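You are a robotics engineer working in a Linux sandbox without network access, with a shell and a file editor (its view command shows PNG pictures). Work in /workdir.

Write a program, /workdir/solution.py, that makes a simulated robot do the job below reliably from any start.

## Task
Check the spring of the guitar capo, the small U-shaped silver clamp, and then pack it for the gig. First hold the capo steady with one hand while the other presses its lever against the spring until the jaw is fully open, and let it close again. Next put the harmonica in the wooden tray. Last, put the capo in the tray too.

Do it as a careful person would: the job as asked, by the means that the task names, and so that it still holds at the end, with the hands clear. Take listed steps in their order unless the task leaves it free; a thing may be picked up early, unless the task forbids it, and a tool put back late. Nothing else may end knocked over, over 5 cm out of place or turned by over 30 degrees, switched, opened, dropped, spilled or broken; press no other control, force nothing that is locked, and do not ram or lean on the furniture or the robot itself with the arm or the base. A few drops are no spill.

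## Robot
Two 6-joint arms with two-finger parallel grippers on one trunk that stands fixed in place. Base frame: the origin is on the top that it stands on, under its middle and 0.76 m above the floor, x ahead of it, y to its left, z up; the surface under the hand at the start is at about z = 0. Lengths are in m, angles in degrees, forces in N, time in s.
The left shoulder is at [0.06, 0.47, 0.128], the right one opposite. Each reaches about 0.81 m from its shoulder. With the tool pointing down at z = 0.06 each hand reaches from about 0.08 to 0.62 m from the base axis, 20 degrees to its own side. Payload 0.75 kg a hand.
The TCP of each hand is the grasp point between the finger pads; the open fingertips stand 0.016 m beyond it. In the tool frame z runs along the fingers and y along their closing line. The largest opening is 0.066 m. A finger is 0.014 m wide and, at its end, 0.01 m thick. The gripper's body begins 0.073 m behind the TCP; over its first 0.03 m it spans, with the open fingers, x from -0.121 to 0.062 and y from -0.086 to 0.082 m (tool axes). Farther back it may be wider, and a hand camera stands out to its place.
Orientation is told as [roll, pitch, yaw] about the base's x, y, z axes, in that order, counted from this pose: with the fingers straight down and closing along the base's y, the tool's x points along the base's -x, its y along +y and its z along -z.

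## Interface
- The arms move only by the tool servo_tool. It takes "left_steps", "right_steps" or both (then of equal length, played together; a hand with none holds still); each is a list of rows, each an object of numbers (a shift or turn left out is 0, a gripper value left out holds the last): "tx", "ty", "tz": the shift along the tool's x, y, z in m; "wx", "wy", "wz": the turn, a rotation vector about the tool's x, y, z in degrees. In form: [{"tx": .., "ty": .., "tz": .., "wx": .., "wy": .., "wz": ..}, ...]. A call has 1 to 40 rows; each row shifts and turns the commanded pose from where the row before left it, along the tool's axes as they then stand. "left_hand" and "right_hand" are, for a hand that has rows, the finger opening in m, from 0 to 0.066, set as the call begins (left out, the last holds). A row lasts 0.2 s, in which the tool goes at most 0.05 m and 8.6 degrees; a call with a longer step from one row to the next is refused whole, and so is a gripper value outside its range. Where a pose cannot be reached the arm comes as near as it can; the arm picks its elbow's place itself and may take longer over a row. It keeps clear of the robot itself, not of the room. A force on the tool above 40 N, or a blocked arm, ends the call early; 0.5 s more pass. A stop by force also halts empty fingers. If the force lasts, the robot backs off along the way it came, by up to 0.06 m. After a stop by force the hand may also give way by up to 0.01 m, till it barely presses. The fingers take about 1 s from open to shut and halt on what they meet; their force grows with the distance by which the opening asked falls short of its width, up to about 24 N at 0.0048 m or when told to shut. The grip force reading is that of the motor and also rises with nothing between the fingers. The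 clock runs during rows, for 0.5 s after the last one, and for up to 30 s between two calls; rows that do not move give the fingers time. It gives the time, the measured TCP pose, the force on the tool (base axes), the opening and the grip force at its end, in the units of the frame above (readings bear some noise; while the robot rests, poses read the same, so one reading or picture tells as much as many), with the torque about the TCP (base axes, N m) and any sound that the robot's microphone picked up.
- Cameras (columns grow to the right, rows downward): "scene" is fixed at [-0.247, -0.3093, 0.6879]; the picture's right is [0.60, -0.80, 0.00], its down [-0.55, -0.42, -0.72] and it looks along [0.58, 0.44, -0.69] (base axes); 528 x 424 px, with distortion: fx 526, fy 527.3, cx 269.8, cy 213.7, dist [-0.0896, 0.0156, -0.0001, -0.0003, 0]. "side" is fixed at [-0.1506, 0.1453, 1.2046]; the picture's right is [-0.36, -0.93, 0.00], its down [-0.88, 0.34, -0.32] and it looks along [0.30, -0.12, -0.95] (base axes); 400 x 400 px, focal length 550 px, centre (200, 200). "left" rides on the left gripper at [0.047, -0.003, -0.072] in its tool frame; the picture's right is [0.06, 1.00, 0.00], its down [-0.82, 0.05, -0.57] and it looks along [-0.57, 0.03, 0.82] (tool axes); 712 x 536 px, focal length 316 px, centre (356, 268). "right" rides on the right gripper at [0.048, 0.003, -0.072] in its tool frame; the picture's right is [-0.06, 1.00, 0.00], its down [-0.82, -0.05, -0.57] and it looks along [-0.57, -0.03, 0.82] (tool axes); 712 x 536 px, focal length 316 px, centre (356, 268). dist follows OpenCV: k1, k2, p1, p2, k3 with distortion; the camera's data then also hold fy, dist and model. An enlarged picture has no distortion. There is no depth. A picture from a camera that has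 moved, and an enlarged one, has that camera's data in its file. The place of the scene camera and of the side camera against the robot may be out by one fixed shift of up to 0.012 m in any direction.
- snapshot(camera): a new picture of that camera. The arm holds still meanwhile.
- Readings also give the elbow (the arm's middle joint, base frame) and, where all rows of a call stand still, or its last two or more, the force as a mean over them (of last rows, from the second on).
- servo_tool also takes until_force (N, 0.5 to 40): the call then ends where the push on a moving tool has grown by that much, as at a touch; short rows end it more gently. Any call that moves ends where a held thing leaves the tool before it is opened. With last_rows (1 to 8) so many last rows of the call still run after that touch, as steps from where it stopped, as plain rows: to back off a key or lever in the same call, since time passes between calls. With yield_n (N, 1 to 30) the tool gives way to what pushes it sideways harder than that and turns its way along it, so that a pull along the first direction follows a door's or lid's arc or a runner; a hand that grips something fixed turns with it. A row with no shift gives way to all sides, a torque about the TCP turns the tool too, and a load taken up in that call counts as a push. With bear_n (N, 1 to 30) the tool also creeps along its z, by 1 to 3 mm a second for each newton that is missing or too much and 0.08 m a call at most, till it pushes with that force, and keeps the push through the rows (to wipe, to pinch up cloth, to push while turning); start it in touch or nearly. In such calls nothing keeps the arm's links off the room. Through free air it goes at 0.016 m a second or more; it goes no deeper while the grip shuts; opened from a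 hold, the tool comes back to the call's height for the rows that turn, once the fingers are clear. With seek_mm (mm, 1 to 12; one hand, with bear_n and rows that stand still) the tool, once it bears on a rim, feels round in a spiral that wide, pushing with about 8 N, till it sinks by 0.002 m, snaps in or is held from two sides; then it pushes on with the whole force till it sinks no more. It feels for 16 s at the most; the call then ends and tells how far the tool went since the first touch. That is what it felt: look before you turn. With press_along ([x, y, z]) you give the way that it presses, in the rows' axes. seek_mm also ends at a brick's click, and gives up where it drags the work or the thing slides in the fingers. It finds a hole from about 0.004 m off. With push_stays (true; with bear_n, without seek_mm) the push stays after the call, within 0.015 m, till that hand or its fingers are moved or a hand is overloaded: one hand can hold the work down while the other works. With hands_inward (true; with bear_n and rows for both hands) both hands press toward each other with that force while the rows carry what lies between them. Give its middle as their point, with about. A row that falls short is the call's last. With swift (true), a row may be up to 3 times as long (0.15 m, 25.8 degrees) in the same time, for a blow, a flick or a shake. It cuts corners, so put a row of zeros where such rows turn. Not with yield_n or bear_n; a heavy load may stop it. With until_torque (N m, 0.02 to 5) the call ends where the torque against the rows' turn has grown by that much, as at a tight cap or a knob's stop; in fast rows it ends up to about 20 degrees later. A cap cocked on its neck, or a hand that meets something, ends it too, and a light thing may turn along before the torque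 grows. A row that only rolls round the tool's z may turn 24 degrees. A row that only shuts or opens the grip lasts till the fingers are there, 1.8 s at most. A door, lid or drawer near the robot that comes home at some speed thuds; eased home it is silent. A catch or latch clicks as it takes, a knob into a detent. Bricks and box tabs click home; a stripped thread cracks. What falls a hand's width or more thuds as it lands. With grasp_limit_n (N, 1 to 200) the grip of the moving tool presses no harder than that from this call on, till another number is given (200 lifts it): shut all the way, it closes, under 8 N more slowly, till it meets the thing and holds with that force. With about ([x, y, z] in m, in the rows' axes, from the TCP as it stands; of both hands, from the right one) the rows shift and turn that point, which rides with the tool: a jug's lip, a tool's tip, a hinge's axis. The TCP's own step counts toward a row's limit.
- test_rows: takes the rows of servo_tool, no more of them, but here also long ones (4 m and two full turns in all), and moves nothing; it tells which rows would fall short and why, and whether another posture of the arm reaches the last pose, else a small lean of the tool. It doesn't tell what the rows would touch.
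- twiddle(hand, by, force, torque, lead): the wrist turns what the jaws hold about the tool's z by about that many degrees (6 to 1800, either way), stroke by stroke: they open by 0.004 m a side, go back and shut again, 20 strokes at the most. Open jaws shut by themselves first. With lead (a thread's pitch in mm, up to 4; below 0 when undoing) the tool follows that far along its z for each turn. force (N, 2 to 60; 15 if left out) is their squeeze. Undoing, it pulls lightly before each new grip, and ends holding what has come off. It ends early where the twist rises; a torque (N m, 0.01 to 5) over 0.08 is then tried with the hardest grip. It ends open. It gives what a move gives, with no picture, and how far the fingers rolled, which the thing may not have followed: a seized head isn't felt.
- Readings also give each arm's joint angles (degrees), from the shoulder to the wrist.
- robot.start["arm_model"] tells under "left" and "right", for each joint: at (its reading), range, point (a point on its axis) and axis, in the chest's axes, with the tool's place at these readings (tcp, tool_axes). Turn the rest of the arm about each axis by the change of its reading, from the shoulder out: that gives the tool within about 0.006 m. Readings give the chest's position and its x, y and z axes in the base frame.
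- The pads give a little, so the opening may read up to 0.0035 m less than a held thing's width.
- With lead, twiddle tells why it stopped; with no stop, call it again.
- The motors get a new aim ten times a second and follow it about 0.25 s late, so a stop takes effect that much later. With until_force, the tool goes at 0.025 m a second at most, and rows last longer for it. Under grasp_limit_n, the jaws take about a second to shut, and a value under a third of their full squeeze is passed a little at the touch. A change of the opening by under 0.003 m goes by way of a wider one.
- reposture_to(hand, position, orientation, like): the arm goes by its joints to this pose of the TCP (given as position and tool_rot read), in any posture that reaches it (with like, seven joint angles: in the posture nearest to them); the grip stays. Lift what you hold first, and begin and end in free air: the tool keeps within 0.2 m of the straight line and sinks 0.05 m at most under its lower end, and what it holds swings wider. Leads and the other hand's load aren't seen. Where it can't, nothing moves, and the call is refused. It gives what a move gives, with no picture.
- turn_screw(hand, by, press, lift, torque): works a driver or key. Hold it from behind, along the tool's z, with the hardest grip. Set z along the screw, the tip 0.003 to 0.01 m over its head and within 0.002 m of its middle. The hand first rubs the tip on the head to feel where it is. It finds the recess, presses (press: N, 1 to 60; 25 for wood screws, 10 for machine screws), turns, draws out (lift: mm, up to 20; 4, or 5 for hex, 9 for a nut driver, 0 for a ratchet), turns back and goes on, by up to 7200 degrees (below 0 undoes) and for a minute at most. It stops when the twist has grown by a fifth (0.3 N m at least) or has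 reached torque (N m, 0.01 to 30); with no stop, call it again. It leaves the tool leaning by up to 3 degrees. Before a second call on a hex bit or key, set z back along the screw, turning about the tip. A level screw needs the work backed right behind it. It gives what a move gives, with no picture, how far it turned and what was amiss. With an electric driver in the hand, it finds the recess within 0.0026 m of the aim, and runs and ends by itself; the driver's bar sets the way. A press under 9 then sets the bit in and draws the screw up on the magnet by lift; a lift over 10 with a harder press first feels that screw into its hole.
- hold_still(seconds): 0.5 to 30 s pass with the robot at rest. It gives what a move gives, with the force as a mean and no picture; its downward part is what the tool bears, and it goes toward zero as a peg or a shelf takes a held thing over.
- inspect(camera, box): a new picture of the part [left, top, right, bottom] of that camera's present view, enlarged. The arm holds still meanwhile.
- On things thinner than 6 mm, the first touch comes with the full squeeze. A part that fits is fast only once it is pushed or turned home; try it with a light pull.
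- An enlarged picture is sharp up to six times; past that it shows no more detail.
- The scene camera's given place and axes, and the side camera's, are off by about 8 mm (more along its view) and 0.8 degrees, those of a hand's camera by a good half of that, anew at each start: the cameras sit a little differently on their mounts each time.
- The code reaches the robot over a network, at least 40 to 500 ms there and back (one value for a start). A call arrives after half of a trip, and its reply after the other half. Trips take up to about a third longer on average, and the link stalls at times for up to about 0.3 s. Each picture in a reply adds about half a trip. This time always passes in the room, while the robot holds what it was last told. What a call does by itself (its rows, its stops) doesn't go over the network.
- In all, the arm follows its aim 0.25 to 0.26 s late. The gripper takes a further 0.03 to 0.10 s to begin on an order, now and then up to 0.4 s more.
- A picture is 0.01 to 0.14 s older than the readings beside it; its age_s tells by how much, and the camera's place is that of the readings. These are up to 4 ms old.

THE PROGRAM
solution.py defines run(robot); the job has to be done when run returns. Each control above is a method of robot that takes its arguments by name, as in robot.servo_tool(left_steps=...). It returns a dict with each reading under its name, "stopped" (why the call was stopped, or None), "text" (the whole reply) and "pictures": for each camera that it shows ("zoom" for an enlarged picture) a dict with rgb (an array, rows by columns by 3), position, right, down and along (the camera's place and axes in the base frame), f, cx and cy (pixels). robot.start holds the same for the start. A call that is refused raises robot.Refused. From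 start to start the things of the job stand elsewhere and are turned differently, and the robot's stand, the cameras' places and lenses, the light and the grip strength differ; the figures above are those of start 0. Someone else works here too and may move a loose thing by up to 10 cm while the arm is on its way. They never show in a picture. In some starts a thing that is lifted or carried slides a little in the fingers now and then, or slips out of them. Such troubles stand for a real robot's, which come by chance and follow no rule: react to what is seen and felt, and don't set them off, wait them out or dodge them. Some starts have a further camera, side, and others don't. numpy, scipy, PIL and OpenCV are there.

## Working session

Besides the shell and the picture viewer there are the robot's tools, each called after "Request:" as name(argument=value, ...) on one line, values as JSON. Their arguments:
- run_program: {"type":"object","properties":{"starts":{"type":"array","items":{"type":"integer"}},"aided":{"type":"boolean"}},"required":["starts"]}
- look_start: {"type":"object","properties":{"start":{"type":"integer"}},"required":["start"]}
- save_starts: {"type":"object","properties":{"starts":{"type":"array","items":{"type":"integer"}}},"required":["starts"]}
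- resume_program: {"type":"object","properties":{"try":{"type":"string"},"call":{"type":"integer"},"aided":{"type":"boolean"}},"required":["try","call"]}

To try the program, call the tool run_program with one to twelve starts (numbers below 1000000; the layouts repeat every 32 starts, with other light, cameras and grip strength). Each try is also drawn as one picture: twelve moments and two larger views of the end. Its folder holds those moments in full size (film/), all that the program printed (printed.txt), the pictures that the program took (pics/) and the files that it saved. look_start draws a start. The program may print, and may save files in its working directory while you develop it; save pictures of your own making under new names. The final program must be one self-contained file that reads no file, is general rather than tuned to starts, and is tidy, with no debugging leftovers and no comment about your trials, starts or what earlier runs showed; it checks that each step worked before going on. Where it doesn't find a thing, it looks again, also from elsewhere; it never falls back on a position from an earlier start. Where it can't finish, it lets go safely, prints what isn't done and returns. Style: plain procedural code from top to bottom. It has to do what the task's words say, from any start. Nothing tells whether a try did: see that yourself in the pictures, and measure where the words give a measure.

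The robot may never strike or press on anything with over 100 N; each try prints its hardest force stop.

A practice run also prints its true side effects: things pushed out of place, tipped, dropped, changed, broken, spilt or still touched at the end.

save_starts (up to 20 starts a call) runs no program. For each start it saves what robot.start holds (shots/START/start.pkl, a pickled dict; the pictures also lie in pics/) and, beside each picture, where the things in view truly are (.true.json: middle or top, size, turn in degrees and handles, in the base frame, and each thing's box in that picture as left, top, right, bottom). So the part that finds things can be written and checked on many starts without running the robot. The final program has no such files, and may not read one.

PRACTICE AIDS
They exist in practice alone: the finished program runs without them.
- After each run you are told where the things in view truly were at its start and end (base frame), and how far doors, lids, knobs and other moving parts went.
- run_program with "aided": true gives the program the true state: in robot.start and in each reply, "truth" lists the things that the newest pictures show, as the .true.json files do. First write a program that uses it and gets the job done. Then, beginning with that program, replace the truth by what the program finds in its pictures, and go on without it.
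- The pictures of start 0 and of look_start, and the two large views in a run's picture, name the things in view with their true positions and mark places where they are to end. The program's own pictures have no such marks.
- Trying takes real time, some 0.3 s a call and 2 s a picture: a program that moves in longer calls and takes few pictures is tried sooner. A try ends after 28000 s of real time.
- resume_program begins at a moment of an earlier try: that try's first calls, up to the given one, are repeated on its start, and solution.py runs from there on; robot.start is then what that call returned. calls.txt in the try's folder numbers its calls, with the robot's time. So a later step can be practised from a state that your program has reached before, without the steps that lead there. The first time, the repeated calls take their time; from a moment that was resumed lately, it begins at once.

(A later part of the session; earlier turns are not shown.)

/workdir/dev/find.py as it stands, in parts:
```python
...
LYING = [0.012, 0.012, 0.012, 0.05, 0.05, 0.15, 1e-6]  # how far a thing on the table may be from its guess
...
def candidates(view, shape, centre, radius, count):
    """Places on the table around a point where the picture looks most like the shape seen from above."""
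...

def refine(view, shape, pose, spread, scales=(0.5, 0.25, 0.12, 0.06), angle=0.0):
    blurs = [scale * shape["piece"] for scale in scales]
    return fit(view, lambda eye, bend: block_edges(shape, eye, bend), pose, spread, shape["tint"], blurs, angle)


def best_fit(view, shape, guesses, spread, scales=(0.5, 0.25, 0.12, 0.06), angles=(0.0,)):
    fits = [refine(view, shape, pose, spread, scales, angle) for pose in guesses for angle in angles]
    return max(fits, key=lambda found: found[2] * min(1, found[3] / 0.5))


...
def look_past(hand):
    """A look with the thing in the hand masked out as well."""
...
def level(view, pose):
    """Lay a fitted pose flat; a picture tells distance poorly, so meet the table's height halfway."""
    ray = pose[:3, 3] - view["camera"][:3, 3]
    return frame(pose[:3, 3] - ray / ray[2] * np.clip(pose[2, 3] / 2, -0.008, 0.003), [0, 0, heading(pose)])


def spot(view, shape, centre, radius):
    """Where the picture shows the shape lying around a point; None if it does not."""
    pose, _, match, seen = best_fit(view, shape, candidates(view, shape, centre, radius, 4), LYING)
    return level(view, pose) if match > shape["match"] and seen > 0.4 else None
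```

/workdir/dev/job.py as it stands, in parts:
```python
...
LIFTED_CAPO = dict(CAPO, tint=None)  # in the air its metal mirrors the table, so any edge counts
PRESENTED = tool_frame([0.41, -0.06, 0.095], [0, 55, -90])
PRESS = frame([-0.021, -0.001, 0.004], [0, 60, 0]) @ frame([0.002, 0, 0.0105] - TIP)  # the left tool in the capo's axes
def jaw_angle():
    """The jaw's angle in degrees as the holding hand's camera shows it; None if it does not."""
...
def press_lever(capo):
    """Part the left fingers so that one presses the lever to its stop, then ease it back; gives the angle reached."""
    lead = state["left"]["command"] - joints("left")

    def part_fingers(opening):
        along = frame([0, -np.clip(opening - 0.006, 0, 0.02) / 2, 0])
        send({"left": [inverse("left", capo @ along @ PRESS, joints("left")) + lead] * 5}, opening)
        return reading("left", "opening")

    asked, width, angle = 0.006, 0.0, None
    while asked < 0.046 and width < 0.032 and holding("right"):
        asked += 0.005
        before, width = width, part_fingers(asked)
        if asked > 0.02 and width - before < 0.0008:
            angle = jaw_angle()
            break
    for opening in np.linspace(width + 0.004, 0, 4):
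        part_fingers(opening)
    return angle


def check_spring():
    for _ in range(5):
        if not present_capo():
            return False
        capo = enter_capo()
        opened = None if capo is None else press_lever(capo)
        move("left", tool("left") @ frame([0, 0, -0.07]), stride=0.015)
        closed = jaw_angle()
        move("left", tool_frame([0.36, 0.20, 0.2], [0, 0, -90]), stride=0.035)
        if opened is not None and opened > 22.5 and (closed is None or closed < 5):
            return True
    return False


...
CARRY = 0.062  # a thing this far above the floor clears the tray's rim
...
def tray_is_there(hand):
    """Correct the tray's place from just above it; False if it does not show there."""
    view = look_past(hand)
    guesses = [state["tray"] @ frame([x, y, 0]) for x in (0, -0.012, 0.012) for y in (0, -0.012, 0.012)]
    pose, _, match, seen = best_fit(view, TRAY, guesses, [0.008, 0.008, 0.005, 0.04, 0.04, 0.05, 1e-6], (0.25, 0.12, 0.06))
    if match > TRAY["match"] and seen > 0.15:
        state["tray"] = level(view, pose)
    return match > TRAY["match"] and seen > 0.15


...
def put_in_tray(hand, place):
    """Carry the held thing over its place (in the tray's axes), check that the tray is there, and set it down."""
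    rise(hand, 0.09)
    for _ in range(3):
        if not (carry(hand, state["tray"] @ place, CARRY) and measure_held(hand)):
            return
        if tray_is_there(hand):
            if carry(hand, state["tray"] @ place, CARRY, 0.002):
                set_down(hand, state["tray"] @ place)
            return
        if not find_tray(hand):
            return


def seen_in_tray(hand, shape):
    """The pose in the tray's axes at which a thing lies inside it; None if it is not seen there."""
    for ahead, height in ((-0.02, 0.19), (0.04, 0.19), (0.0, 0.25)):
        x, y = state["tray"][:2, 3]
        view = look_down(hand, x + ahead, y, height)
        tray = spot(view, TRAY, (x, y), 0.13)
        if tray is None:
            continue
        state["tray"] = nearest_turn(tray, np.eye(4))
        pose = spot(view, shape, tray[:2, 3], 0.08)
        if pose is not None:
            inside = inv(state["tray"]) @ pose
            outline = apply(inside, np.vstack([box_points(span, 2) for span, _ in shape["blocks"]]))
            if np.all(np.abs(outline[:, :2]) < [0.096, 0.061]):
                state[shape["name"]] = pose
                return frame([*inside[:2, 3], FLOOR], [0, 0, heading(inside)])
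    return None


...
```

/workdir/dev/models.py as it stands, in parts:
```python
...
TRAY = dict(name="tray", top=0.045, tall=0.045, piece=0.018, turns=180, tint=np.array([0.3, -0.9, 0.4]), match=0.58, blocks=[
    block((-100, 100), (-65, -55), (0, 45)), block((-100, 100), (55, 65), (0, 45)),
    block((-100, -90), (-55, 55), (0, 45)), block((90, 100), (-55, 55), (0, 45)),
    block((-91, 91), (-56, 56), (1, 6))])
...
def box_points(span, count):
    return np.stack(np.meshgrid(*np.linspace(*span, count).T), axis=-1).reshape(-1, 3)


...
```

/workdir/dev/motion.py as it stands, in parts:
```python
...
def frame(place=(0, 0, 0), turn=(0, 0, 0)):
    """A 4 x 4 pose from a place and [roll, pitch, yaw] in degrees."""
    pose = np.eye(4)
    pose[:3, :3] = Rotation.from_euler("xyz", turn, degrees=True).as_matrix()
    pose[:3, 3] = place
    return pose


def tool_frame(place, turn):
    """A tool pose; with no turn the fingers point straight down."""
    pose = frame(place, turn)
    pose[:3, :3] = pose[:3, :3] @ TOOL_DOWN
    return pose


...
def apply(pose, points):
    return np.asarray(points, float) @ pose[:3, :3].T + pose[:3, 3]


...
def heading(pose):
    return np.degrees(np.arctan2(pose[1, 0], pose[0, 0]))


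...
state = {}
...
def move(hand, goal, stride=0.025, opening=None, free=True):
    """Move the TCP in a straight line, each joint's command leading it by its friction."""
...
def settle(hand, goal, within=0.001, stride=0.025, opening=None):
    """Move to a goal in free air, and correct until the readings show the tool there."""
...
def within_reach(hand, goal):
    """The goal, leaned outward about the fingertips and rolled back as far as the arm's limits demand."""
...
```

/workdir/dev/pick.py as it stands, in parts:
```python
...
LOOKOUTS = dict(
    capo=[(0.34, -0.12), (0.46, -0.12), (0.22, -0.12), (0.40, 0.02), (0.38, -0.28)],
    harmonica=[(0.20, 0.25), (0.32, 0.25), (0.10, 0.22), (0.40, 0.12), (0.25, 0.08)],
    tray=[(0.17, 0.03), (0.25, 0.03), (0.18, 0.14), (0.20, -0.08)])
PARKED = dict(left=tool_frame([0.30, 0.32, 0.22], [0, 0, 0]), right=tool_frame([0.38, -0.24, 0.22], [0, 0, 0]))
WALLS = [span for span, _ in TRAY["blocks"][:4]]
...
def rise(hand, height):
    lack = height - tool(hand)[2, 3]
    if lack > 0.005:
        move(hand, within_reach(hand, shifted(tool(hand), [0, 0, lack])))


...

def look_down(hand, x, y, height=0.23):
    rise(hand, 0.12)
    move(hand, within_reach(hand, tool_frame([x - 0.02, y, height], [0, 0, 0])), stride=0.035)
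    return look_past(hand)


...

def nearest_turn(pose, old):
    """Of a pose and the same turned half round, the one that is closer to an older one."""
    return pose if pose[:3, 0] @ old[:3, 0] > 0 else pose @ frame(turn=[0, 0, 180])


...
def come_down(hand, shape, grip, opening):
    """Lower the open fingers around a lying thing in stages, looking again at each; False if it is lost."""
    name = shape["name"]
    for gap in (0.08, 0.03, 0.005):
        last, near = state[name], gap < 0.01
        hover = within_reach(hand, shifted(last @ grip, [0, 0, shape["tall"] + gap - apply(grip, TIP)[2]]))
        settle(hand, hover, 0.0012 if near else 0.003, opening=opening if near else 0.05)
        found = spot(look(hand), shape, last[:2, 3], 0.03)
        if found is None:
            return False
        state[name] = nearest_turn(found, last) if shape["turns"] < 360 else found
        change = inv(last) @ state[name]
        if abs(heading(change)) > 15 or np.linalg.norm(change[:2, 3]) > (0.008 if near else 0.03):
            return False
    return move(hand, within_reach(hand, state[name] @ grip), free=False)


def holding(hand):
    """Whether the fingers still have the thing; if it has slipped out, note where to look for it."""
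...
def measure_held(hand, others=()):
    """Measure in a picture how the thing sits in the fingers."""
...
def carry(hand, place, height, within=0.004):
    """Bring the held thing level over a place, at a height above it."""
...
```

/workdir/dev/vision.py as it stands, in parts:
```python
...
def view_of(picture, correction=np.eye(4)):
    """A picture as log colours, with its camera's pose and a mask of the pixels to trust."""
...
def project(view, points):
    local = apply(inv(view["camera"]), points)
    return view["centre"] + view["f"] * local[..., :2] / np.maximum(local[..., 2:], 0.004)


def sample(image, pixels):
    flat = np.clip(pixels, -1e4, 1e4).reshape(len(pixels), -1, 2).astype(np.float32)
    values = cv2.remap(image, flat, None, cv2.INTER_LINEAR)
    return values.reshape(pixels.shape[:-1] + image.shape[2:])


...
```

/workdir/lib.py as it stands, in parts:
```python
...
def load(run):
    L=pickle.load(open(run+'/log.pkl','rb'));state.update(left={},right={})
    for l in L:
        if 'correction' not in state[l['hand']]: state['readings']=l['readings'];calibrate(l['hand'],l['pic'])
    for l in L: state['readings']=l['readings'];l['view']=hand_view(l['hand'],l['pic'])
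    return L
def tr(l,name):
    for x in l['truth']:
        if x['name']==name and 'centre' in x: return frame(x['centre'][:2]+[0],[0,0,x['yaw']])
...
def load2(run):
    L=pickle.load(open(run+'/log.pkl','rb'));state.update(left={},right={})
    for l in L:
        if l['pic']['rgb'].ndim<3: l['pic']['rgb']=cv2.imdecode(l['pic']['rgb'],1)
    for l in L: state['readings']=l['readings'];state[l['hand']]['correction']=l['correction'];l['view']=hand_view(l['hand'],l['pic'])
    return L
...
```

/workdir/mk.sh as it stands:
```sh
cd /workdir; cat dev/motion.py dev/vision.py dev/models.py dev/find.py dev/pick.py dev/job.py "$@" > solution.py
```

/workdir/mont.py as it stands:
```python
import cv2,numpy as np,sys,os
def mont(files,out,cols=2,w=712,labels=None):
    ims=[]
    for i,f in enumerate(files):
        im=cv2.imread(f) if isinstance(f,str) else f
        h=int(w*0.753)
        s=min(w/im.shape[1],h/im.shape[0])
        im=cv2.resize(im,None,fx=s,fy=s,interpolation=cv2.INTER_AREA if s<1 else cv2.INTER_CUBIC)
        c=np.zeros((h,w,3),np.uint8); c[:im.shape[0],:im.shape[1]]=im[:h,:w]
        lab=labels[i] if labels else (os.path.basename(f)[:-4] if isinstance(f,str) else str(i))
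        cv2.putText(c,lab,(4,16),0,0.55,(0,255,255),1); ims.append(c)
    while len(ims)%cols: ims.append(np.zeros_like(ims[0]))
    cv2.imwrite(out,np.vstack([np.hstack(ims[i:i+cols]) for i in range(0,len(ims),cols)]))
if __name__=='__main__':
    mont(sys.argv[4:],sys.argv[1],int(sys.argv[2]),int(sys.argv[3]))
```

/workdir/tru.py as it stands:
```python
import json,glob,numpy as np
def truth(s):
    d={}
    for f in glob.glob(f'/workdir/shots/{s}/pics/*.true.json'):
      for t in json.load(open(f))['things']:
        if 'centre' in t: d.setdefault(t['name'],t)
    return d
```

View /workdir/pics/m.png

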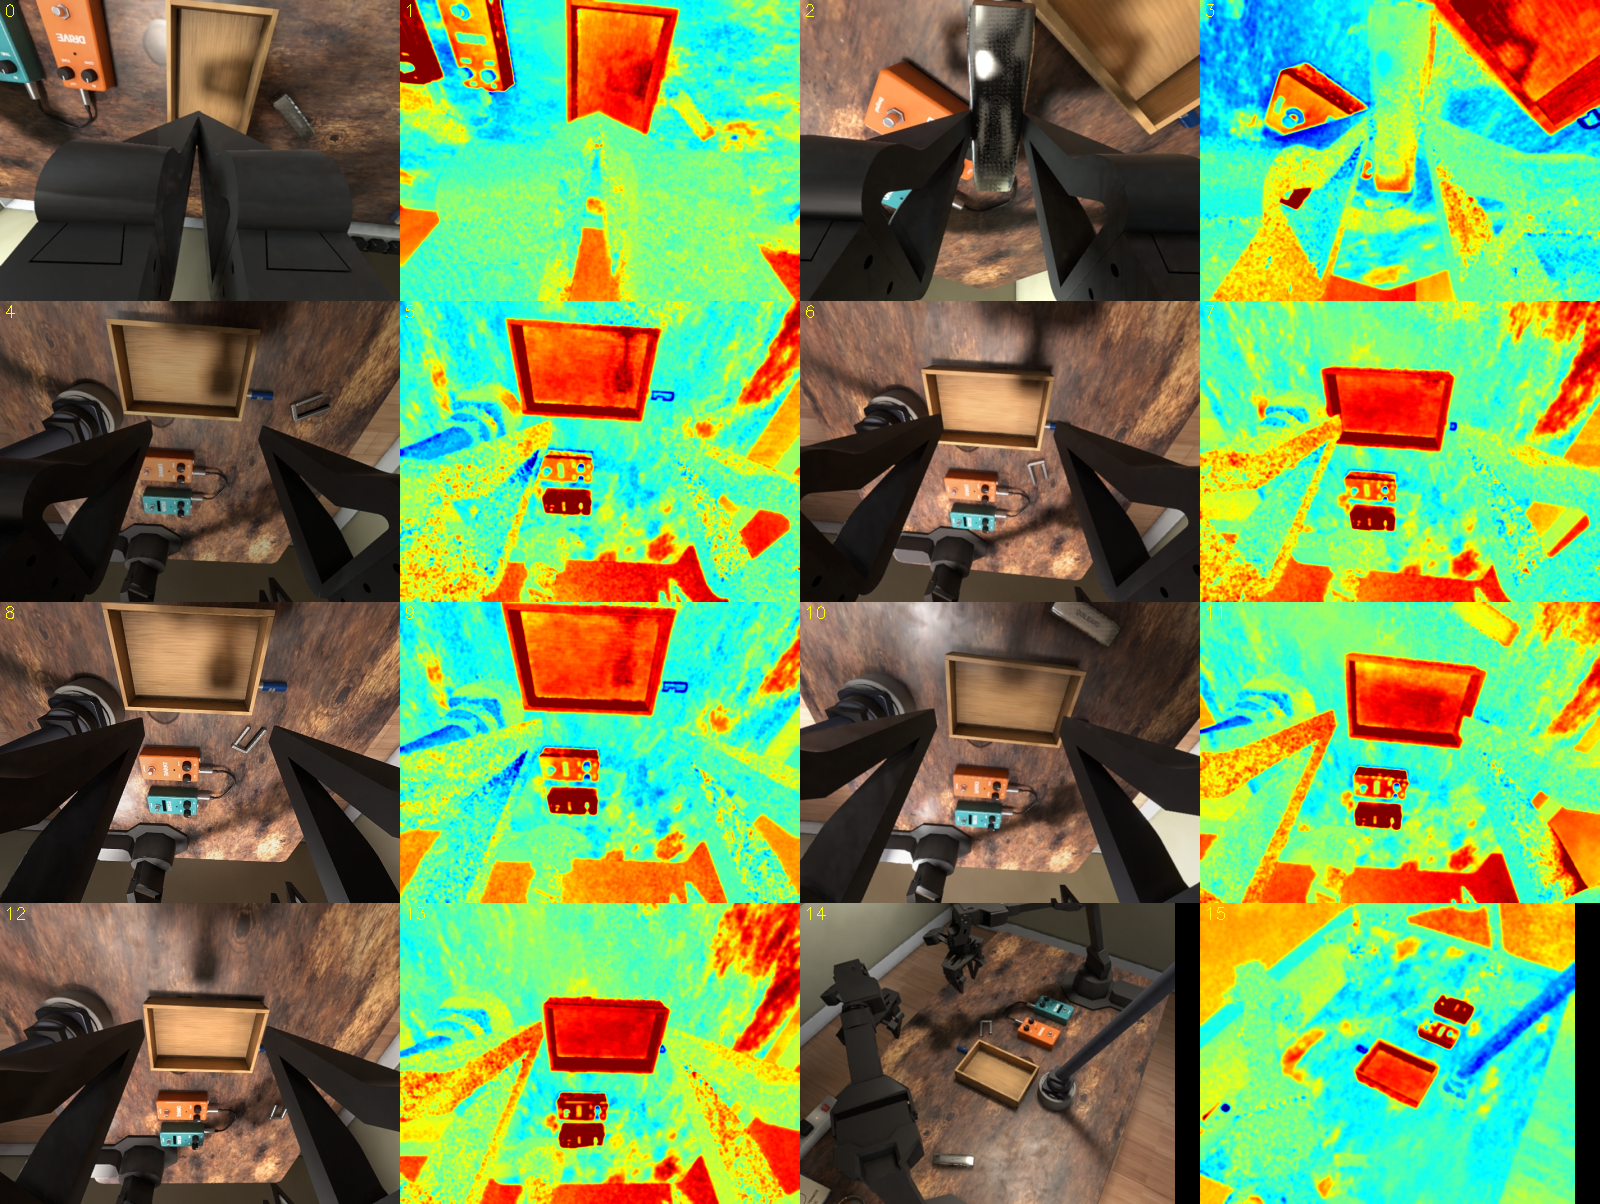

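```bash
cd /workdir && cat > t13.py <<'E'
exec(open('lib.py').read())
from tru import truth
M=np.array([[1,-1,0],[-0.75,1.75,-1]]).T
rows=[]
for s in range(32):
    st=pickle.load(open(f'shots/{s}/start.pkl','rb'));d=truth(s)
    if 'wooden tray' not in d: continue
    c=d['wooden tray']['centre']
    for cam,p in st['pictures'].items():
        v=view_of(p);col=cv2.GaussianBlur(v['colours'],(0,0),1.5)@M
        def at(P):
            px=project(v,P);ok=(px>2).all(1)&(px[:,0]<col.shape[1]-2)&(px[:,1]<(col.shape[0]-2 if cam in('scene','side') else 200))
            return sample(col.astype(np.float32),px[ok][None])[0] if ok.sum()>20 else None
        g=np.mgrid[-.075:.076:.005,-.04:.041:.005,.04:1].reshape(3,-1).T+[c[0],c[1],0]
        t=np.mgrid[.34:.5:.005,-.3:.3:.005,0:1].reshape(3,-1).T
        a,b=at(g),at(t)
        if a is not None and b is not None: rows.append((cam,np.r_[np.percentile(a,[25,50,75],axis=0).T.ravel(),np.percentile(b,[50,90],axis=0).T.ravel()]))
for cam in ('scene','side','left','right'):
    R=np.array([r for c,r in rows if c==cam])
    if len(R): print(cam,len(R),'tray red 25/50/75, yellow 25/50/75; table red 50/90, yellow 50/90');print(np.percentile(R,[0,10,50,90,100],axis=0).round(2))
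for s in (7,11,14,23,24):
    L=load(f'runs/006_start{s}');l=L[8];v=l['view'];col=(cv2.GaussianBlur(v['colours'],(0,0),1.5)@M).astype(np.float32)
    def at(P): return np.percentile(sample(col,project(v,P)[None])[0],[10,50,90],axis=0).T.ravel().round(2)
    T=tr(l,'wooden tray');g=np.mgrid[-.075:.076:.005,-.04:.041:.005,.04:1].reshape(3,-1).T
    print(s,at(apply(T,g)),at(np.mgrid[.34:.5:.005,0:.12:.005,0:1].reshape(3,-1).T),at(apply(tr(l,'drive pedal'),g*[.2,.4,.9])))
E
python t13.py
```

```text
scene 31 tray red 25/50/75, yellow 25/50/75; table red 50/90, yellow 50/90
[[ 0.16  0.17  0.21  0.14  0.14  0.15  0.07  0.18 -0.06  0.01]
 [ 0.19  0.22  0.25  0.16  0.17  0.18  0.2   0.25 -0.05  0.06]
 [ 0.27  0.28  0.31  0.19  0.2   0.21  0.28  0.32 -0.01  0.1 ]
 [ 0.33  0.34  0.39  0.22  0.23  0.26  0.33  0.37  0.03  0.16]
 [ 0.38  0.38  0.5   0.24  0.25  0.39  0.37  0.4   0.05  0.16]]
side 31 tray red 25/50/75, yellow 25/50/75; table red 50/90, yellow 50/90
[[ 0.14  0.16  0.17  0.09  0.09  0.1   0.12  0.18 -0.06  0.01]
 [ 0.2   0.2   0.21  0.11  0.12  0.13  0.15  0.24 -0.04  0.04]
 [ 0.25  0.26  0.26  0.16  0.18  0.18  0.24  0.29 -0.    0.08]
 [ 0.29  0.29  0.3   0.19  0.2   0.21  0.31  0.35  0.04  0.13]
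 [ 0.36  0.37  0.37  0.21  0.22  0.24  0.33  0.37  0.06  0.19]]
left 11 tray red 25/50/75, yellow 25/50/75; table red 50/90, yellow 50/90
[[ 0.14  0.16  0.18  0.12  0.13  0.14  0.17  0.23 -0.05  0.01]
 [ 0.17  0.18  0.19  0.13  0.15  0.16  0.24  0.28 -0.04  0.02]
 [ 0.26  0.27  0.29  0.16  0.17  0.19  0.26  0.32 -0.03  0.04]
 [ 0.29  0.29  0.39  0.19  0.2   0.25  0.31  0.35  0.02  0.1 ]
 [ 0.32  0.33  0.4   0.23  0.24  0.32  0.31  0.36  0.03  0.11]]
right 15 tray red 25/50/75, yellow 25/50/75; table red 50/90, yellow 50/90
[[ 0.18  0.2   0.21  0.14  0.16  0.17  0.2   0.24 -0.06 -0.  ]
 [ 0.19  0.21  0.24  0.15  0.17  0.18  0.21  0.25 -0.05  0.01]
 [ 0.25  0.26  0.29  0.18  0.19  0.19  0.27  0.33 -0.03  0.04]
 [ 0.3   0.31  0.33  0.21  0.23  0.25  0.3   0.35  0.02  0.11]
 [ 0.35  0.36  0.37  0.23  0.24  0.25  0.34  0.39  0.03  0.24]]
7 [0.21 0.25 0.34 0.16 0.18 0.21] [ 0.21  0.29  0.33 -0.03  0.01  0.16] [0.11 0.33 0.38 0.03 0.14 0.16]
11 [0.23 0.28 0.33 0.13 0.15 0.17] [ 0.28  0.33  0.38 -0.07 -0.05  0.01] [0.16 0.36 0.4  0.01 0.1  0.12]
14 [0.26 0.28 0.5  0.14 0.16 0.35] [ 0.26  0.31  0.34 -0.07 -0.02  0.11] [ 0.27  0.36  0.4  -0.02  0.11  0.15]
23 [0.27 0.28 0.31 0.11 0.16 0.18] [ 0.21  0.28  0.33 -0.07 -0.04 -0.  ] [ 0.17  0.44  0.52 -0.    0.15  0.18]
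24 [0.28 0.3  0.32 0.15 0.17 0.18] [ 0.29  0.33  0.37 -0.06 -0.02  0.09] [0.28 0.48 0.55 0.11 0.23 0.27]
```

```bash
cd /workdir && python - <<'E'
s=open('dev/find.py').read()
s=s.replace('''def refine(view''','''def wood(view, points):
    """Whether points show in the tray's colour, which is yellower than the table's, and whether they show at all."""
    colours = cv2.GaussianBlur(view["colours"], (0, 0), 1.5)
    red, yellow = colours @ [1, -1, 0], colours @ [-0.75, 1.75, -1]
    mask = (yellow > np.percentile(yellow[view["clear"] > 0], 20) + 0.125) & (red > 0.05) & (red < 0.55)
    values = sample(np.dstack([mask * view["clear"], view["clear"]]).astype(np.float32), project(view, points))
    return values[..., 0], values[..., 1]


def tray_candidates(view, centre, radius):
    """The poses around a point at which the tray's rim best frames a patch of its colour."""
    cell = 0.005
    size = int(radius / cell)
    grid = np.mgrid[-size - 24:size + 25, -size - 24:size + 25, :1][..., 0].transpose(1, 2, 0) * cell
    planes = [frame([centre[0], centre[1], TRAY["top"]], [0, 0, yaw]) for yaw in np.arange(0, 180, 6)]
    found = []
    for plane, woody, clear in zip(planes, *wood(view, np.array([apply(plane, grid) for plane in planes]))):
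        score = (cv2.boxFilter(3 * woody - clear, -1, (27, 41), normalize=False)
                 - cv2.boxFilter(woody, -1, (33, 47), normalize=False))[24:-24, 24:-24]
        i, j = np.unravel_index(score.argmax(), score.shape)
        found.append((score[i, j], plane @ frame(grid[i + 24, j + 24] - [0, 0, TRAY["top"]])))
    return [pose for _, pose in sorted(found, key=lambda entry: -entry[0])[:3]]


def is_tray(view, pose):
    woody, clear = wood(view, apply(pose, box_points(np.array([[-0.095, -0.06, 0.045], [0.095, 0.06, 0.045]]), 20)))
    return woody.sum() > 0.6 * clear.sum()


def refine(view''')
s=s.replace('''    pose, _, match, seen = best_fit(view, shape, candidates(view, shape, centre, radius, 4), LYING)
    return level(view, pose) if match > shape["match"] and seen > 0.4 else None
''','''    guesses = tray_candidates(view, centre, radius) if shape is TRAY else candidates(view, shape, centre, radius, 4)
    pose, _, match, seen = best_fit(view, shape, guesses, LYING)
    if match < shape["match"] or seen < 0.4 or shape is TRAY and not is_tray(view, pose):
        return None
    return level(view, pose)
''')
open('dev/find.py','w').write(s)

s=open('dev/pick.py').read()
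a=s.index('def look_down');b=s.index('def nearest_turn')
s=s[:a]+'''def look_down(hand, x, y, yaw, height):
    """A picture from above that has a place in its upper half, which the fingers leave free."""
    rise(hand, 0.12)
    goal = frame([x, y, 0], [0, 0, yaw]) @ tool_frame([-0.03, 0, height], [0, 0, 0])
    move(hand, within_reach(hand, goal), stride=0.035, opening=None if holding(hand) else 0.066)
    return look_past(hand)


def search(hand, shape):
    """Look for a thing from above: over its last known place first, then from several other places."""
    name = shape["name"]
    for x, y in ([state[name][:2, 3]] if name in state else []) + LOOKOUTS[name]:
        view = look_down(hand, x, y, *((INWARD[hand], 0.25) if shape is TRAY else (0, 0.23)))
        pose = spot(view, shape, (x, y), 0.22)
        if pose is not None:
            state[name] = pose
            return pose
    return None


'''+s[b:]
s=s.replace('''    capo=[(0.34, -0.12), (0.46, -0.12), (0.22, -0.12), (0.40, 0.02), (0.38, -0.28)],
    harmonica=[(0.20, 0.25), (0.32, 0.25), (0.10, 0.22), (0.40, 0.12), (0.25, 0.08)],
    tray=[(0.17, 0.03), (0.25, 0.03), (0.18, 0.14), (0.20, -0.08)])
''','''    capo=[(0.36, -0.12), (0.48, -0.12), (0.24, -0.12), (0.42, 0.02), (0.40, -0.28)],
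    harmonica=[(0.21, 0.25), (0.33, 0.25), (0.12, 0.22), (0.42, 0.12), (0.27, 0.08)],
    tray=[(0.20, 0.02), (0.20, 0.10), (0.20, -0.06), (0.30, 0.02)])
INWARD = dict(left=-90, right=90)  # the yaw at which a hand's camera looks toward the other arm
''')
s=s.replace("settle(hand, hover, 0.0012 if near else 0.003,","settle(hand, hover, 0.06 * opening if near else 0.004,")
open('dev/pick.py','w').write(s)

s=open('dev/job.py').read()
s=s.replace('''    for ahead, height in ((-0.02, 0.19), (0.04, 0.19), (0.0, 0.25)):
        x, y = state["tray"][:2, 3]
        view = look_down(hand, x + ahead, y, height)
''','''    for shift, turn, height in ((0.0, 0, 0.21), (0.03, 25, 0.19), (0.02, -25, 0.25)):
        x, y = state["tray"][:2, 3]
        view = look_down(hand, x + shift, y, INWARD[hand] + turn, height)
''')
s=s.replace('''    if match > TRAY["match"] and seen > 0.15:
        state["tray"] = level(view, pose)
    return match > TRAY["match"] and seen > 0.15
''','''    if match < TRAY["match"] or seen < 0.15 or not is_tray(view, pose):
        return False
    state["tray"] = level(view, pose)
    return True
''')
a=s.index('    asked, width, angle = 0.006');b=s.index('def check_spring')
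s=s[:a]+'''    width, angle = 0.0, None
    for asked in np.arange(0.008, 0.05, 0.0032):
        before, width = width, part_fingers(asked)
        if asked > 0.02 and width - before < 0.0008:
            angle = jaw_angle()
        if (angle or 0) > FULLY_OPEN or width > 0.03 or not holding("right"):
            break
    for asked in [*np.arange(width + 0.004, 0.0032, -0.0032), 0]:
        part_fingers(asked)
    return angle


'''+s[b:]
s=s.replace('''opened > 22.5 and''','''opened > FULLY_OPEN and''')
s=s.replace('''PRESENTED =''','''FULLY_OPEN = 23.0  # degrees; the jaw's stop is at 25
PRESENTED =''')
open('dev/job.py','w').write(s)
E
cat > t14.py <<'E'
exec(open('lib.py').read())
def test(l,tag):
    v=l['view'];T=tr(l,'wooden tray');t=time.time()
    g=tray_candidates(v,(0.2,0.03),0.22);r=best_fit(v,TRAY,g,LYING)
    w,c=wood(v,apply(r[0],box_points(np.array([[-0.095,-0.06,0.045],[0.095,0.06,0.045]]),20)))
    print(tag,(g[0][:2,3]*1000).round(),(r[0][:3,3]*1000).round(),round(heading(r[0])),'m %.2f s %.2f wood %.2f'%(r[2],r[3],w.sum()/max(c.sum(),1)),None if T is None else T[:2,3],'%.1fs'%(time.time()-t))
for s in (7,14,23):
    L=load(f'runs/006_start{s}')
    for i in (0,1,8,10): test(L[i],(s,i))
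L=load2('runs/015_start0')
for i in (15,16,23,26,27):
    l=L[i];state['readings']=l['readings'];state['left'].update(thing=l['thing'],held=l['held']);look=lambda h:l['view'];look_past('left');test(l,i)
E
python t14.py
```

```text
(7, 0) [175.  50.] [176.  58.   0.] -1 m 0.68 s 0.27 wood 1.00 [0.17 0.08] 1.1s
(7, 1) [175.  83.] [155.  94.  16.] -1 m 0.83 s 0.35 wood 0.99 [0.17 0.08] 0.8s
(7, 8) [175.  80.] [175.  81.   1.] 0 m 0.88 s 1.00 wood 0.99 [0.17 0.08] 0.7s
(7, 10) [169.  73.] [171.  76.   1.] -1 m 0.85 s 0.31 wood 1.00 [0.17 0.08] 0.9s
(14, 0) [154.  35.] [186.  88.   2.] 94 m 0.86 s 0.24 wood 1.00 [0.17 0.08] 0.8s
(14, 1) [180. 110.] [169. 110.   5.] -179 m 0.72 s 0.43 wood 0.98 [0.17 0.08] 0.9s
(14, 8) [180.  95.] [179. 103.  -0.] 2 m 0.85 s 0.73 wood 0.97 [0.17 0.08] 0.9s
(14, 10) [180.  90.] [180.  90.  -1.] 1 m 0.86 s 0.26 wood 0.99 [0.17 0.08] 1.0s
(23, 0) [235.  35.] [234.  46.  -1.] -2 m 0.76 s 0.48 wood 1.00 [0.22 0.03] 0.8s
(23, 1) [180.  15.] [163.   9.   6.] 94 m 0.30 s 0.42 wood 0.91 [0.22 0.03] 0.8s
(23, 8) [225.  30.] [222.  29.  -0.] 177 m 0.83 s 0.89 wood 0.98 [0.22 0.03] 0.7s
(23, 10) [219.  23.] [224.  29.  -1.] -3 m 0.89 s 0.28 wood 1.00 [0.22 0.03] 0.9s
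15 [185.  55.] [181.  57. -13.] 178 m 0.95 s 0.50 wood 0.99 [0.17 0.03] 0.7s
16 [160.  75.] [163.  72.  -0.] 177 m 0.79 s 0.51 wood 1.00 [0.17 0.03] 0.7s
23 [160.  79.] [165.  53.  -3.] -178 m 0.68 s 0.27 wood 0.92 [0.17 0.03] 0.7s
26 [170.  49.] [120.  75.   1.] 115 m 0.42 s 0.02 wood 0.00 None 0.9s
27 [185.  50.] [182.  53.  -2.] 179 m 0.89 s 0.24 wood 1.00 [0.17 0.03] 0.9s
```

```bash
cd /workdir && python - <<'E'
s=open('dev/job.py').read()
s=s.replace('''for x in (0, -0.012, 0.012) for y in (0, -0.012, 0.012)]
    pose, _, match, seen = best_fit(view, TRAY, guesses, [0.008, 0.008, 0.005, 0.04, 0.04, 0.05, 1e-6], (0.25, 0.12, 0.06))''','''for x in (0, -0.018, 0.018) for y in (0, -0.018, 0.018)]
    pose, _, match, seen = best_fit(view, TRAY, guesses, [0.012, 0.012, 0.006, 0.04, 0.04, 0.06, 1e-6])''')
s=s.replace('''        if not (carry(hand, state["tray"] @ place, CARRY) and measure_held(hand)):''','''        if not (carry(hand, state["tray"] @ place, CARRY - min(state["tray"][2, 3], 0)) and measure_held(hand)):''')
open('dev/job.py','w').write(s)
E
sh mk.sh dev/dbg.py
```

```text
(no output)
```

Request:
run_program(starts=[0,2], aided=true)

```text
start 0: the program ran to its end; ended at 259 s after 99 calls; force stops 0; side effects: none; picture: runs/016_start0/film.png
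truly, at the start (base frame, m): guitar capo middle [0.336, -0.143, 0.006], turned -36.0 degrees; capo jaw middle [0.328, -0.154, 0.006], turned to -0.0 degrees (shut 0.0, open 25.0); harmonica middle [0.209, 0.177, 0.011], turned 50.0 degrees; wooden tray top [0.17, 0.03, 0.006], turned 0.0 degrees; patch lead middle [0.258, -0.225, 0.011]; aa battery middle [0.3, 0.0, 0.007], turned 0.0 degrees; patch lead plug middle [0.199, -0.181, 0.018], turned -90.0 degrees; drive gain knob middle [0.166, -0.148, 0.043], turned to 135.0 degrees (shut 0.0, open 270.0); drive tone knob middle [0.166, -0.182, 0.043], turned to 135.0 degrees (shut 0.0, open 270.0); patch lead plug middle [0.199, -0.269, 0.018], turned -90.0 degrees; wooden tray middle [0.17, 0.03, 0.023], turned 0.0 degrees; echo time knob middle [0.166, -0.268, 0.043], turned to 135.0 degrees (shut 0.0, open 270.0); echo mix knob middle [0.166, -0.302, 0.043], turned to 135.0 degrees (shut 0.0, open 270.0); drive pedal middle [0.13, -0.165, 0.018], turned -90.0 degrees; drive pedal footswitch middle [0.094, -0.165, 0.046], slid to -0.0 (shut 0.0, open 0.002); echo pedal middle [0.13, -0.285, 0.018], turned -90.0 degrees
truly, at the end (base frame, m): guitar capo middle [0.225, 0.008, 0.012], turned 0.0 degrees; capo jaw middle [0.225, -0.006, 0.012], turned to -0.0 degrees (shut 0.0, open 25.0); harmonica middle [0.142, 0.041, 0.017], turned -150.0 degrees; wooden tray top [0.17, 0.03, 0.006], turned 0.0 degrees; patch lead middle [0.258, -0.225, 0.011]; patch lead plug middle [0.199, -0.269, 0.018], turned -90.0 degrees; power strip switch middle [0.502, 0.365, 0.04], turned to 12.0 degrees (shut -12.0, open 12.0); patch lead plug middle [0.199, -0.181, 0.018], turned -90.0 degrees; echo time knob middle [0.166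, -0.268, 0.043], turned to 135.0 degrees (shut 0.0, open 270.0); drive tone knob middle [0.166, -0.182, 0.043], turned to 135.0 degrees (shut 0.0, open 270.0); echo mix knob middle [0.166, -0.302, 0.043], turned to 135.0 degrees (shut 0.0, open 270.0); drive gain knob middle [0.166, -0.148, 0.043], turned to 135.0 degrees (shut 0.0, open 270.0); pick tin middle [0.27, 0.52, 0.012], turned 0.0 degrees; guitar pick middle [0.285, 0.521, 0.005], turned -180.0 degrees; guitar pick middle [0.255, 0.519, 0.005], turned 0.0 degrees; echo pedal middle [0.13, -0.285, 0.018], turned -90.0 degrees
truly, parts that move: capo jaw turns from 0 (shut) to 25 (open) degrees: -0 at the start, -0 to 25 on the way, -0 at the end; drive gain knob turns from 0 (shut) to 270 (open) degrees: 135 at the start, 135 to 135 on the way, 135 at the end; drive tone knob turns from 0 (shut) to 270 (open) degrees: 135 at the start, 135 to 135 on the way, 135 at the end; echo time knob turns from 0 (shut) to 270 (open) degrees: 135 at the start, 135 to 135 on the way, 135 at the end; echo mix knob turns from 0 (shut) to 270 (open) degrees: 135 at the start, 135 to 135 on the way, 135 at the end; drive pedal footswitch slides from 0 (shut) to 2 (open) mm: -0 at the start, -0 to -0 on the way, -0 at the end; power strip switch turns from -12 (shut) to 12 (open) degrees: 12 at the start, 12 to 12 on the way, 12 at the end; echo pedal footswitch slides from 0 (shut) to 2 (open) mm: -0 at the start, -0 to -0 on the way, -0 at the end
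All done.

start 2: the program ran to its end; ended at 370 s after 128 calls; force stops 2, the hardest at 40 N; side effects: none; picture: runs/016_start2/film.png
truly, at the start (base frame, m): guitar capo middle [0.446, -0.025, 0.006], turned 103.0 degrees; capo jaw middle [0.46, -0.022, 0.006], turned to -0.0 degrees (shut 0.0, open 25.0); harmonica middle [0.159, 0.352, 0.011], turned -70.0 degrees; wooden tray top [0.22, 0.08, 0.006], turned 0.0 degrees; drive gain knob middle [0.216, -0.098, 0.043], turned to 135.0 degrees (shut 0.0, open 270.0); aa battery middle [0.35, 0.05, 0.007], turned 0.0 degrees; drive tone knob middle [0.216, -0.132, 0.043], turned to 135.0 degrees (shut 0.0, open 270.0); wooden tray middle [0.22, 0.08, 0.023], turned 0.0 degrees; patch lead plug middle [0.249, -0.131, 0.018], turned -90.0 degrees; drive pedal footswitch middle [0.144, -0.115, 0.046], slid to -0.0 (shut 0.0, open 0.002); drive pedal middle [0.18, -0.115, 0.018], turned -90.0 degrees; patch lead middle [0.308, -0.175, 0.011]; echo time knob middle [0.216, -0.218, 0.043], turned to 135.0 degrees (shut 0.0, open 270.0); patch lead plug middle [0.249, -0.219, 0.018], turned -90.0 degrees; echo mix knob middle [0.216, -0.252, 0.043], turned to 135.0 degrees (shut 0.0, open 270.0); echo pedal footswitch middle [0.144, -0.235, 0.046], slid to -0.0 (shut 0.0, open 0.002)
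truly, at the end (base frame, m): guitar capo middle [0.381, 0.437, 0.006], turned -10.0 degrees; capo jaw middle [0.383, 0.451, 0.006], turned to -0.0 degrees (shut 0.0, open 25.0); harmonica middle [0.197, 0.088, 0.017], turned 33.0 degrees; wooden tray top [0.218, 0.085, 0.006], turned 0.0 degrees; patch lead middle [0.308, -0.175, 0.011]; patch lead plug middle [0.249, -0.219, 0.018], turned -90.0 degrees; echo mix knob middle [0.216, -0.252, 0.043], turned to 135.0 degrees (shut 0.0, open 270.0); echo time knob middle [0.216, -0.218, 0.043], turned to 135.0 degrees (shut 0.0, open 270.0); patch lead plug middle [0.249, -0.131, 0.018], turned -90.0 degrees; drive tone knob middle [0.216, -0.132, 0.043], turned to 135.0 degrees (shut 0.0, open 270.0); drive gain knob middle [0.216, -0.098, 0.043], turned to 135.0 degrees (shut 0.0, open 270.0); echo pedal middle [0.18, -0.235, 0.018], turned -90.0 degrees; echo pedal footswitch middle [0.144, -0.235, 0.046], slid to -0.0 (shut 0.0, open 0.002); drive pedal middle [0.18, -0.115, 0.018], turned -90.0 degrees; drive pedal footswitch middle [0.144, -0.115, 0.046], slid to -0.0 (shut 0.0, open 0.002); wooden tray middle [0.218, 0.085, 0.023], turned 0.0 degrees
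truly, parts that move: capo jaw turns from 0 (shut) to 25 (open) degrees: -0 at the start, -0 to 25 on the way, -0 at the end; drive gain knob turns from 0 (shut) to 270 (open) degrees: 135 at the start, 135 to 135 on the way, 135 at the end; drive tone knob turns from 0 (shut) to 270 (open) degrees: 135 at the start, 135 to 135 on the way, 135 at the end; drive pedal footswitch slides from 0 (shut) to 2 (open) mm: -0 at the start, -0 to -0 on the way, -0 at the end; echo time knob turns from 0 (shut) to 270 (open) degrees: 135 at the start, 135 to 135 on the way, 135 at the end; echo mix knob turns from 0 (shut) to 270 (open) degrees: 135 at the start, 135 to 135 on the way, 135 at the end; echo pedal footswitch slides from 0 (shut) to 2 (open) mm: -0 at the start, -0 to -0 on the way, -0 at the end; power strip switch turns from -12 (shut) to 12 (open) degrees: 12 at the start, 12 to 12 on the way, 12 at the end
Not done: put the capo in the tray
```

```bash
cd /workdir; cut -c1-150 runs/016_start0/log.txt | sed -n '/< check_spring/,$p' | grep -v '> '
```

```text
 107.0  < check_spring True
 113.1  move right [ 423 -106   48] err [ 0.3 -0.1  0.6] 0.3 F [-13 -13  -1] open 0.0092
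 116.2   fingers left 0.0660 0.0657 0.1
 116.2   move left [200  50 250] err [ 0.7 -1.  -3.8] 0.6 F [ -5  19 -11] open 0.0657
 116.2   FIT 12 tray (180.4 55.5 -3.9 | -2.7 0.3 178.5) jaw -0.0 m 0.87 s 0.90 TRUE [0.17, 0.03, 0.023] 0.0 -0.0
 116.2  < search (180.5 55.7 -2.0 | 0.0 0.0 178.5)
 122.8     move left [180 250 230] err [0.1 1.  4.1] 1.4 F [  5 -11   5] open 0.0657
 122.8     FIT 13 harmonica (215.7 200.2 -12.9 | 0.5 -0.2 44.5) jaw -0.0 m 0.83 s 1.00 TRUE [0.209, 0.177, 0.011] 50.0 -0.0
 122.8    < search (214.0 201.3 -6.5 | 0.0 0.0 44.5)
 122.8    < harmonica_grip (-3.6 0.0 23.5 | 180.0 0.0 -0.0)
 132.6     fingers left 0.0500 0.0493 0.1
 132.6     move left [211 199 111] err [-1.5  1.9 -4.7] 1.3 F [0 0 6] open 0.0493
 134.1     move left [211 199 111] err [-0.3 -0.2  2.2] 0.7 F [ 2 -4 -5] open 0.0493
 134.1     FIT 14 harmonica (213.2 191.5 -7.9 | 0.1 1.1 46.4) jaw -0.0 m 0.70 s 1.00 TRUE [0.209, 0.177, 0.011] 50.0 -0.0
 134.1    < come_down False
 137.1    fingers left 0.0440 0.0437 0.0
 138.6     move left [213 199 120] err [-0.9  0.8 -1.5] 0.2 F [  0   0 -10] open 0.0437
 146.3     fingers left 0.0660 0.0658 0.1
 146.3     move left [184 201 230] err [0.7 1.6 0.6] 0.3 F [ 2  0 -8] open 0.0658
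 146.3     FIT 15 harmonica (216.8 201.6 -7.8 | -0.2 0.2 45.7) jaw -0.0 m 0.83 s 1.00 TRUE [0.209, 0.177, 0.011] 50.0 -0.0
 146.3    < search (215.8 201.6 -3.9 | 0.0 0.0 45.7)
 146.3    < harmonica_grip (-3.6 0.0 23.5 | 180.0 0.0 -0.0)
 156.1     fingers left 0.0500 0.0496 0.1
 156.1     move left [213 199 114] err [-0.1 -2.4 -2.8] 0.5 F [-2  1  2] open 0.0496
 156.1     FIT 16 harmonica (213.4 191.6 -7.2 | 0.2 0.7 46.8) jaw -0.0 m 0.73 s 1.00 TRUE [0.209, 0.177, 0.011] 50.0 -0.0
 158.9     move left [212 190  64] err [ 0.8 -0.   1.4] 0.1 F [ 2 -1  5] open 0.0496
 158.9     FIT 17 harmonica (214.2 189.2 -3.2 | 0.6 -2.0 46.5) jaw -0.0 m 0.94 s 1.00 TRUE [0.209, 0.177, 0.011] 50.0 -0.0
 161.6     fingers left 0.0440 0.0433 0.1
 161.6     move left [212 187  41] err [0.5 0.4 0.7] 0.3 F [ 3 -2  6] open 0.0433
 161.6     FIT 18 harmonica (214.1 188.0 -3.4 | 0.8 -1.8 46.7) jaw -0.0 m 1.00 s 1.00 TRUE [0.209, 0.177, 0.011] 50.0 -0.0
 164.3     move left [212 186  22] err [-0.6 -0.1  0.4] 0.0 F [ 2 -2  7] open 0.0433
 164.3    < come_down True
 166.6    fingers left 0.0000 0.0274 24.2
 168.7    move left [211 186  52] err [-0.4  0.2  0.2] 0.2 F [  0   0 -10] open 0.0274
 168.7     FIT 19 harmonica (213.9 187.9 28.3 | -0.1 -1.6 46.8) jaw 0.0 m 1.00 s 0.68 TRUE [0.207, 0.178, 0.041] 49.0 -0.0
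 168.7    < measure_held True held (-3.0 0.7 23.6 | 179.8 1.8 -0.1)
 168.7   < pick_up True
 172.1    move left [211 186  90] err [-0.7  0.9  0.6] 0.1 F [  0   1 -10] open 0.0274
 182.1    move left [156  62  92] err [ 0.9 -0.1 -3.6] 0.6 F [-4 14 -2] open 0.0274
 182.1     FIT 20 harmonica (154.6 60.3 63.1 | -1.1 0.4 -152.1) jaw -0.0 m 1.00 s 0.82 TRUE [0.145, 0.049, 0.078] -150.0 -0.0
 182.1    < measure_held True held (-2.7 -1.2 24.9 | -179.4 1.7 0.1)
 182.1     FIT 21 tray (178.4 45.0 -4.0 | 1.9 -1.2 -2.2) jaw -0.0 m 0.85 s 0.29 TRUE [0.17, 0.03, 0.023] 0.0 -0.0
 182.1    < tray_is_there True
 188.1    move left [152  53  91] err [-1.1  0.3 -0.4] 0.2 F [-2 13 -2] open 0.0274
 190.4     move left [152  53  41] err [ 1.6 -1.1  1.7] 0.4 F [ 0 -4  5] open 0.0274
 191.9     move left [152  53  41] err [ 0.4 -0.  -1. ] 0.1 F [ 3 -8  1] open 0.0274
 193.8     move left [152  53  29] err [-0.4 -0.1  1.6] 0.5 F [ 1 -3  8] open 0.0273
 196.1     fingers left 0.0363 0.0362 0.1
 198.5     move left [151  54 120] err [-1.   2.4 -1.1] 0.5 F [-1  2 -9] open 0.0362
 198.5    < set_down None
 198.5   < put_in_tray None
 205.4    fingers left 0.0660 0.066 0.0
 205.4    move left [178  75 210] err [-0.2 -0.8  0.7] 0.5 F [ -2   0 -10] open 0.066
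 205.4    FIT 22 tray (180.6 52.3 -5.2 | 3.0 -1.2 -1.6) jaw -0.0 m 0.84 s 0.79 TRUE [0.17, 0.03, 0.023] 0.0 -0.0
 205.4    FIT 22 harmonica (152.5 60.1 -6.2 | -3.1 -0.1 27.2) jaw 0.0 m 0.96 s 1.00 TRUE [0.142, 0.041, 0.017] -150.0 -0.0
 205.4   < seen_in_tray (-28.0 7.1 6.0 | 0.0 0.0 28.7)
 205.4  < pack (-28.0 7.1 6.0 | 0.0 0.0 28.7)
 213.0  move left [300 320 220] err [-0.9  1.   2.9] 1.0 F [11 -7  7] open 0.066
 213.0   < pick_up True
 213.0   < capo_place (44.0 -20.0 6.0 | 0.0 0.0 0.0)
 216.6    move right [ 423 -105   90] err [-0.4  0.  -5.1] 0.8 F [-2 -3 -9] open 0.0092
 221.6    move right [238  46  86] err [ 0.8 -1.2  2.1] 0.5 F [ -8 -28  -5] open 0.0092
 221.6     FIT 23 capo (225.1 30.3 68.9 | -0.9 -3.1 -1.7) jaw 0.0 m 0.98 s 0.53 TRUE [0.226, 0.03, 0.077] -1.0 -0.0
 221.6    < measure_held True held (14.0 14.3 18.3 | 179.1 -4.8 -179.1)
 221.6     FIT 24 tray (180.3 29.1 -2.1 | 0.1 -0.3 -0.0) jaw -0.0 m 0.78 s 0.18 TRUE [0.17, 0.03, 0.023] 0.0 -0.0
 221.6    < tray_is_there True
 229.0    move right [238  24  85] err [-0.1  0.1 -2.9] 0.4 F [10 26  2] open 0.0092
 230.6    move right [238  24  85] err [-0.3 -0.  -1. ] 0.2 F [ 5 13 -5] open 0.0092
 232.8     move right [238  23  35] err [0.9 1.6 6. ] 0.8 F [3 4 6] open 0.0092
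 234.3     move right [238  23  35] err [-0.2 -1.3 -0.7] 0.4 F [ 0 -1  3] open 0.0092
 236.2     move right [238  24  23] err [-0.6 -0.8  1.4] 0.2 F [2 3 7] open 0.0092
 238.9     fingers right 0.0182 0.0181 0.0
 241.3     move right [238  22 120] err [-1.5 -1.3 -5.9] 0.9 F [-1 -3 -9] open 0.0181
 241.3    < set_down None
 241.3   < put_in_tray None
 242.8    move right [236  21 120] err [-0.1  0.1 -0.1] 0.1 F [-2 -3 -9] open 0.0181
 248.3    fingers right 0.0660 0.0658 0.0
 248.3    move right [180  -1 210] err [-0.1  0.4  1.4] 0.6 F [ 2  6 -3] open 0.0658
 248.3    FIT 25 tray (174.8 27.4 -1.8 | 0.1 -0.8 0.1) jaw -0.0 m 0.85 s 0.85 TRUE [0.17, 0.03, 0.023] 0.0 -0.0
 248.3    FIT 25 capo (230.3 8.0 1.2 | 6.2 0.3 1.3) jaw -0.0 m 0.97 s 1.00 TRUE [0.225, 0.008, 0.012] 0.0 -0.0
 248.3   < seen_in_tray (55.6 -19.2 6.0 | 0.0 0.0 1.2)
 248.3  < pack (55.6 -19.2 6.0 | 0.0 0.0 1.2)
 253.4   move left [300 320 220] err [ 0.6 -1.5 -5.1] 1.0 F [-8  6 -9] open 0.066
 258.9   move right [ 380 -240  220] err [-0.6  0.3  1.6] 0.9 F [-14  -9  -9] open 0.0658
 258.9  < let_go None
 258.9  END real 256 s cal 0.9764632337258345 0.9643337375230217
```

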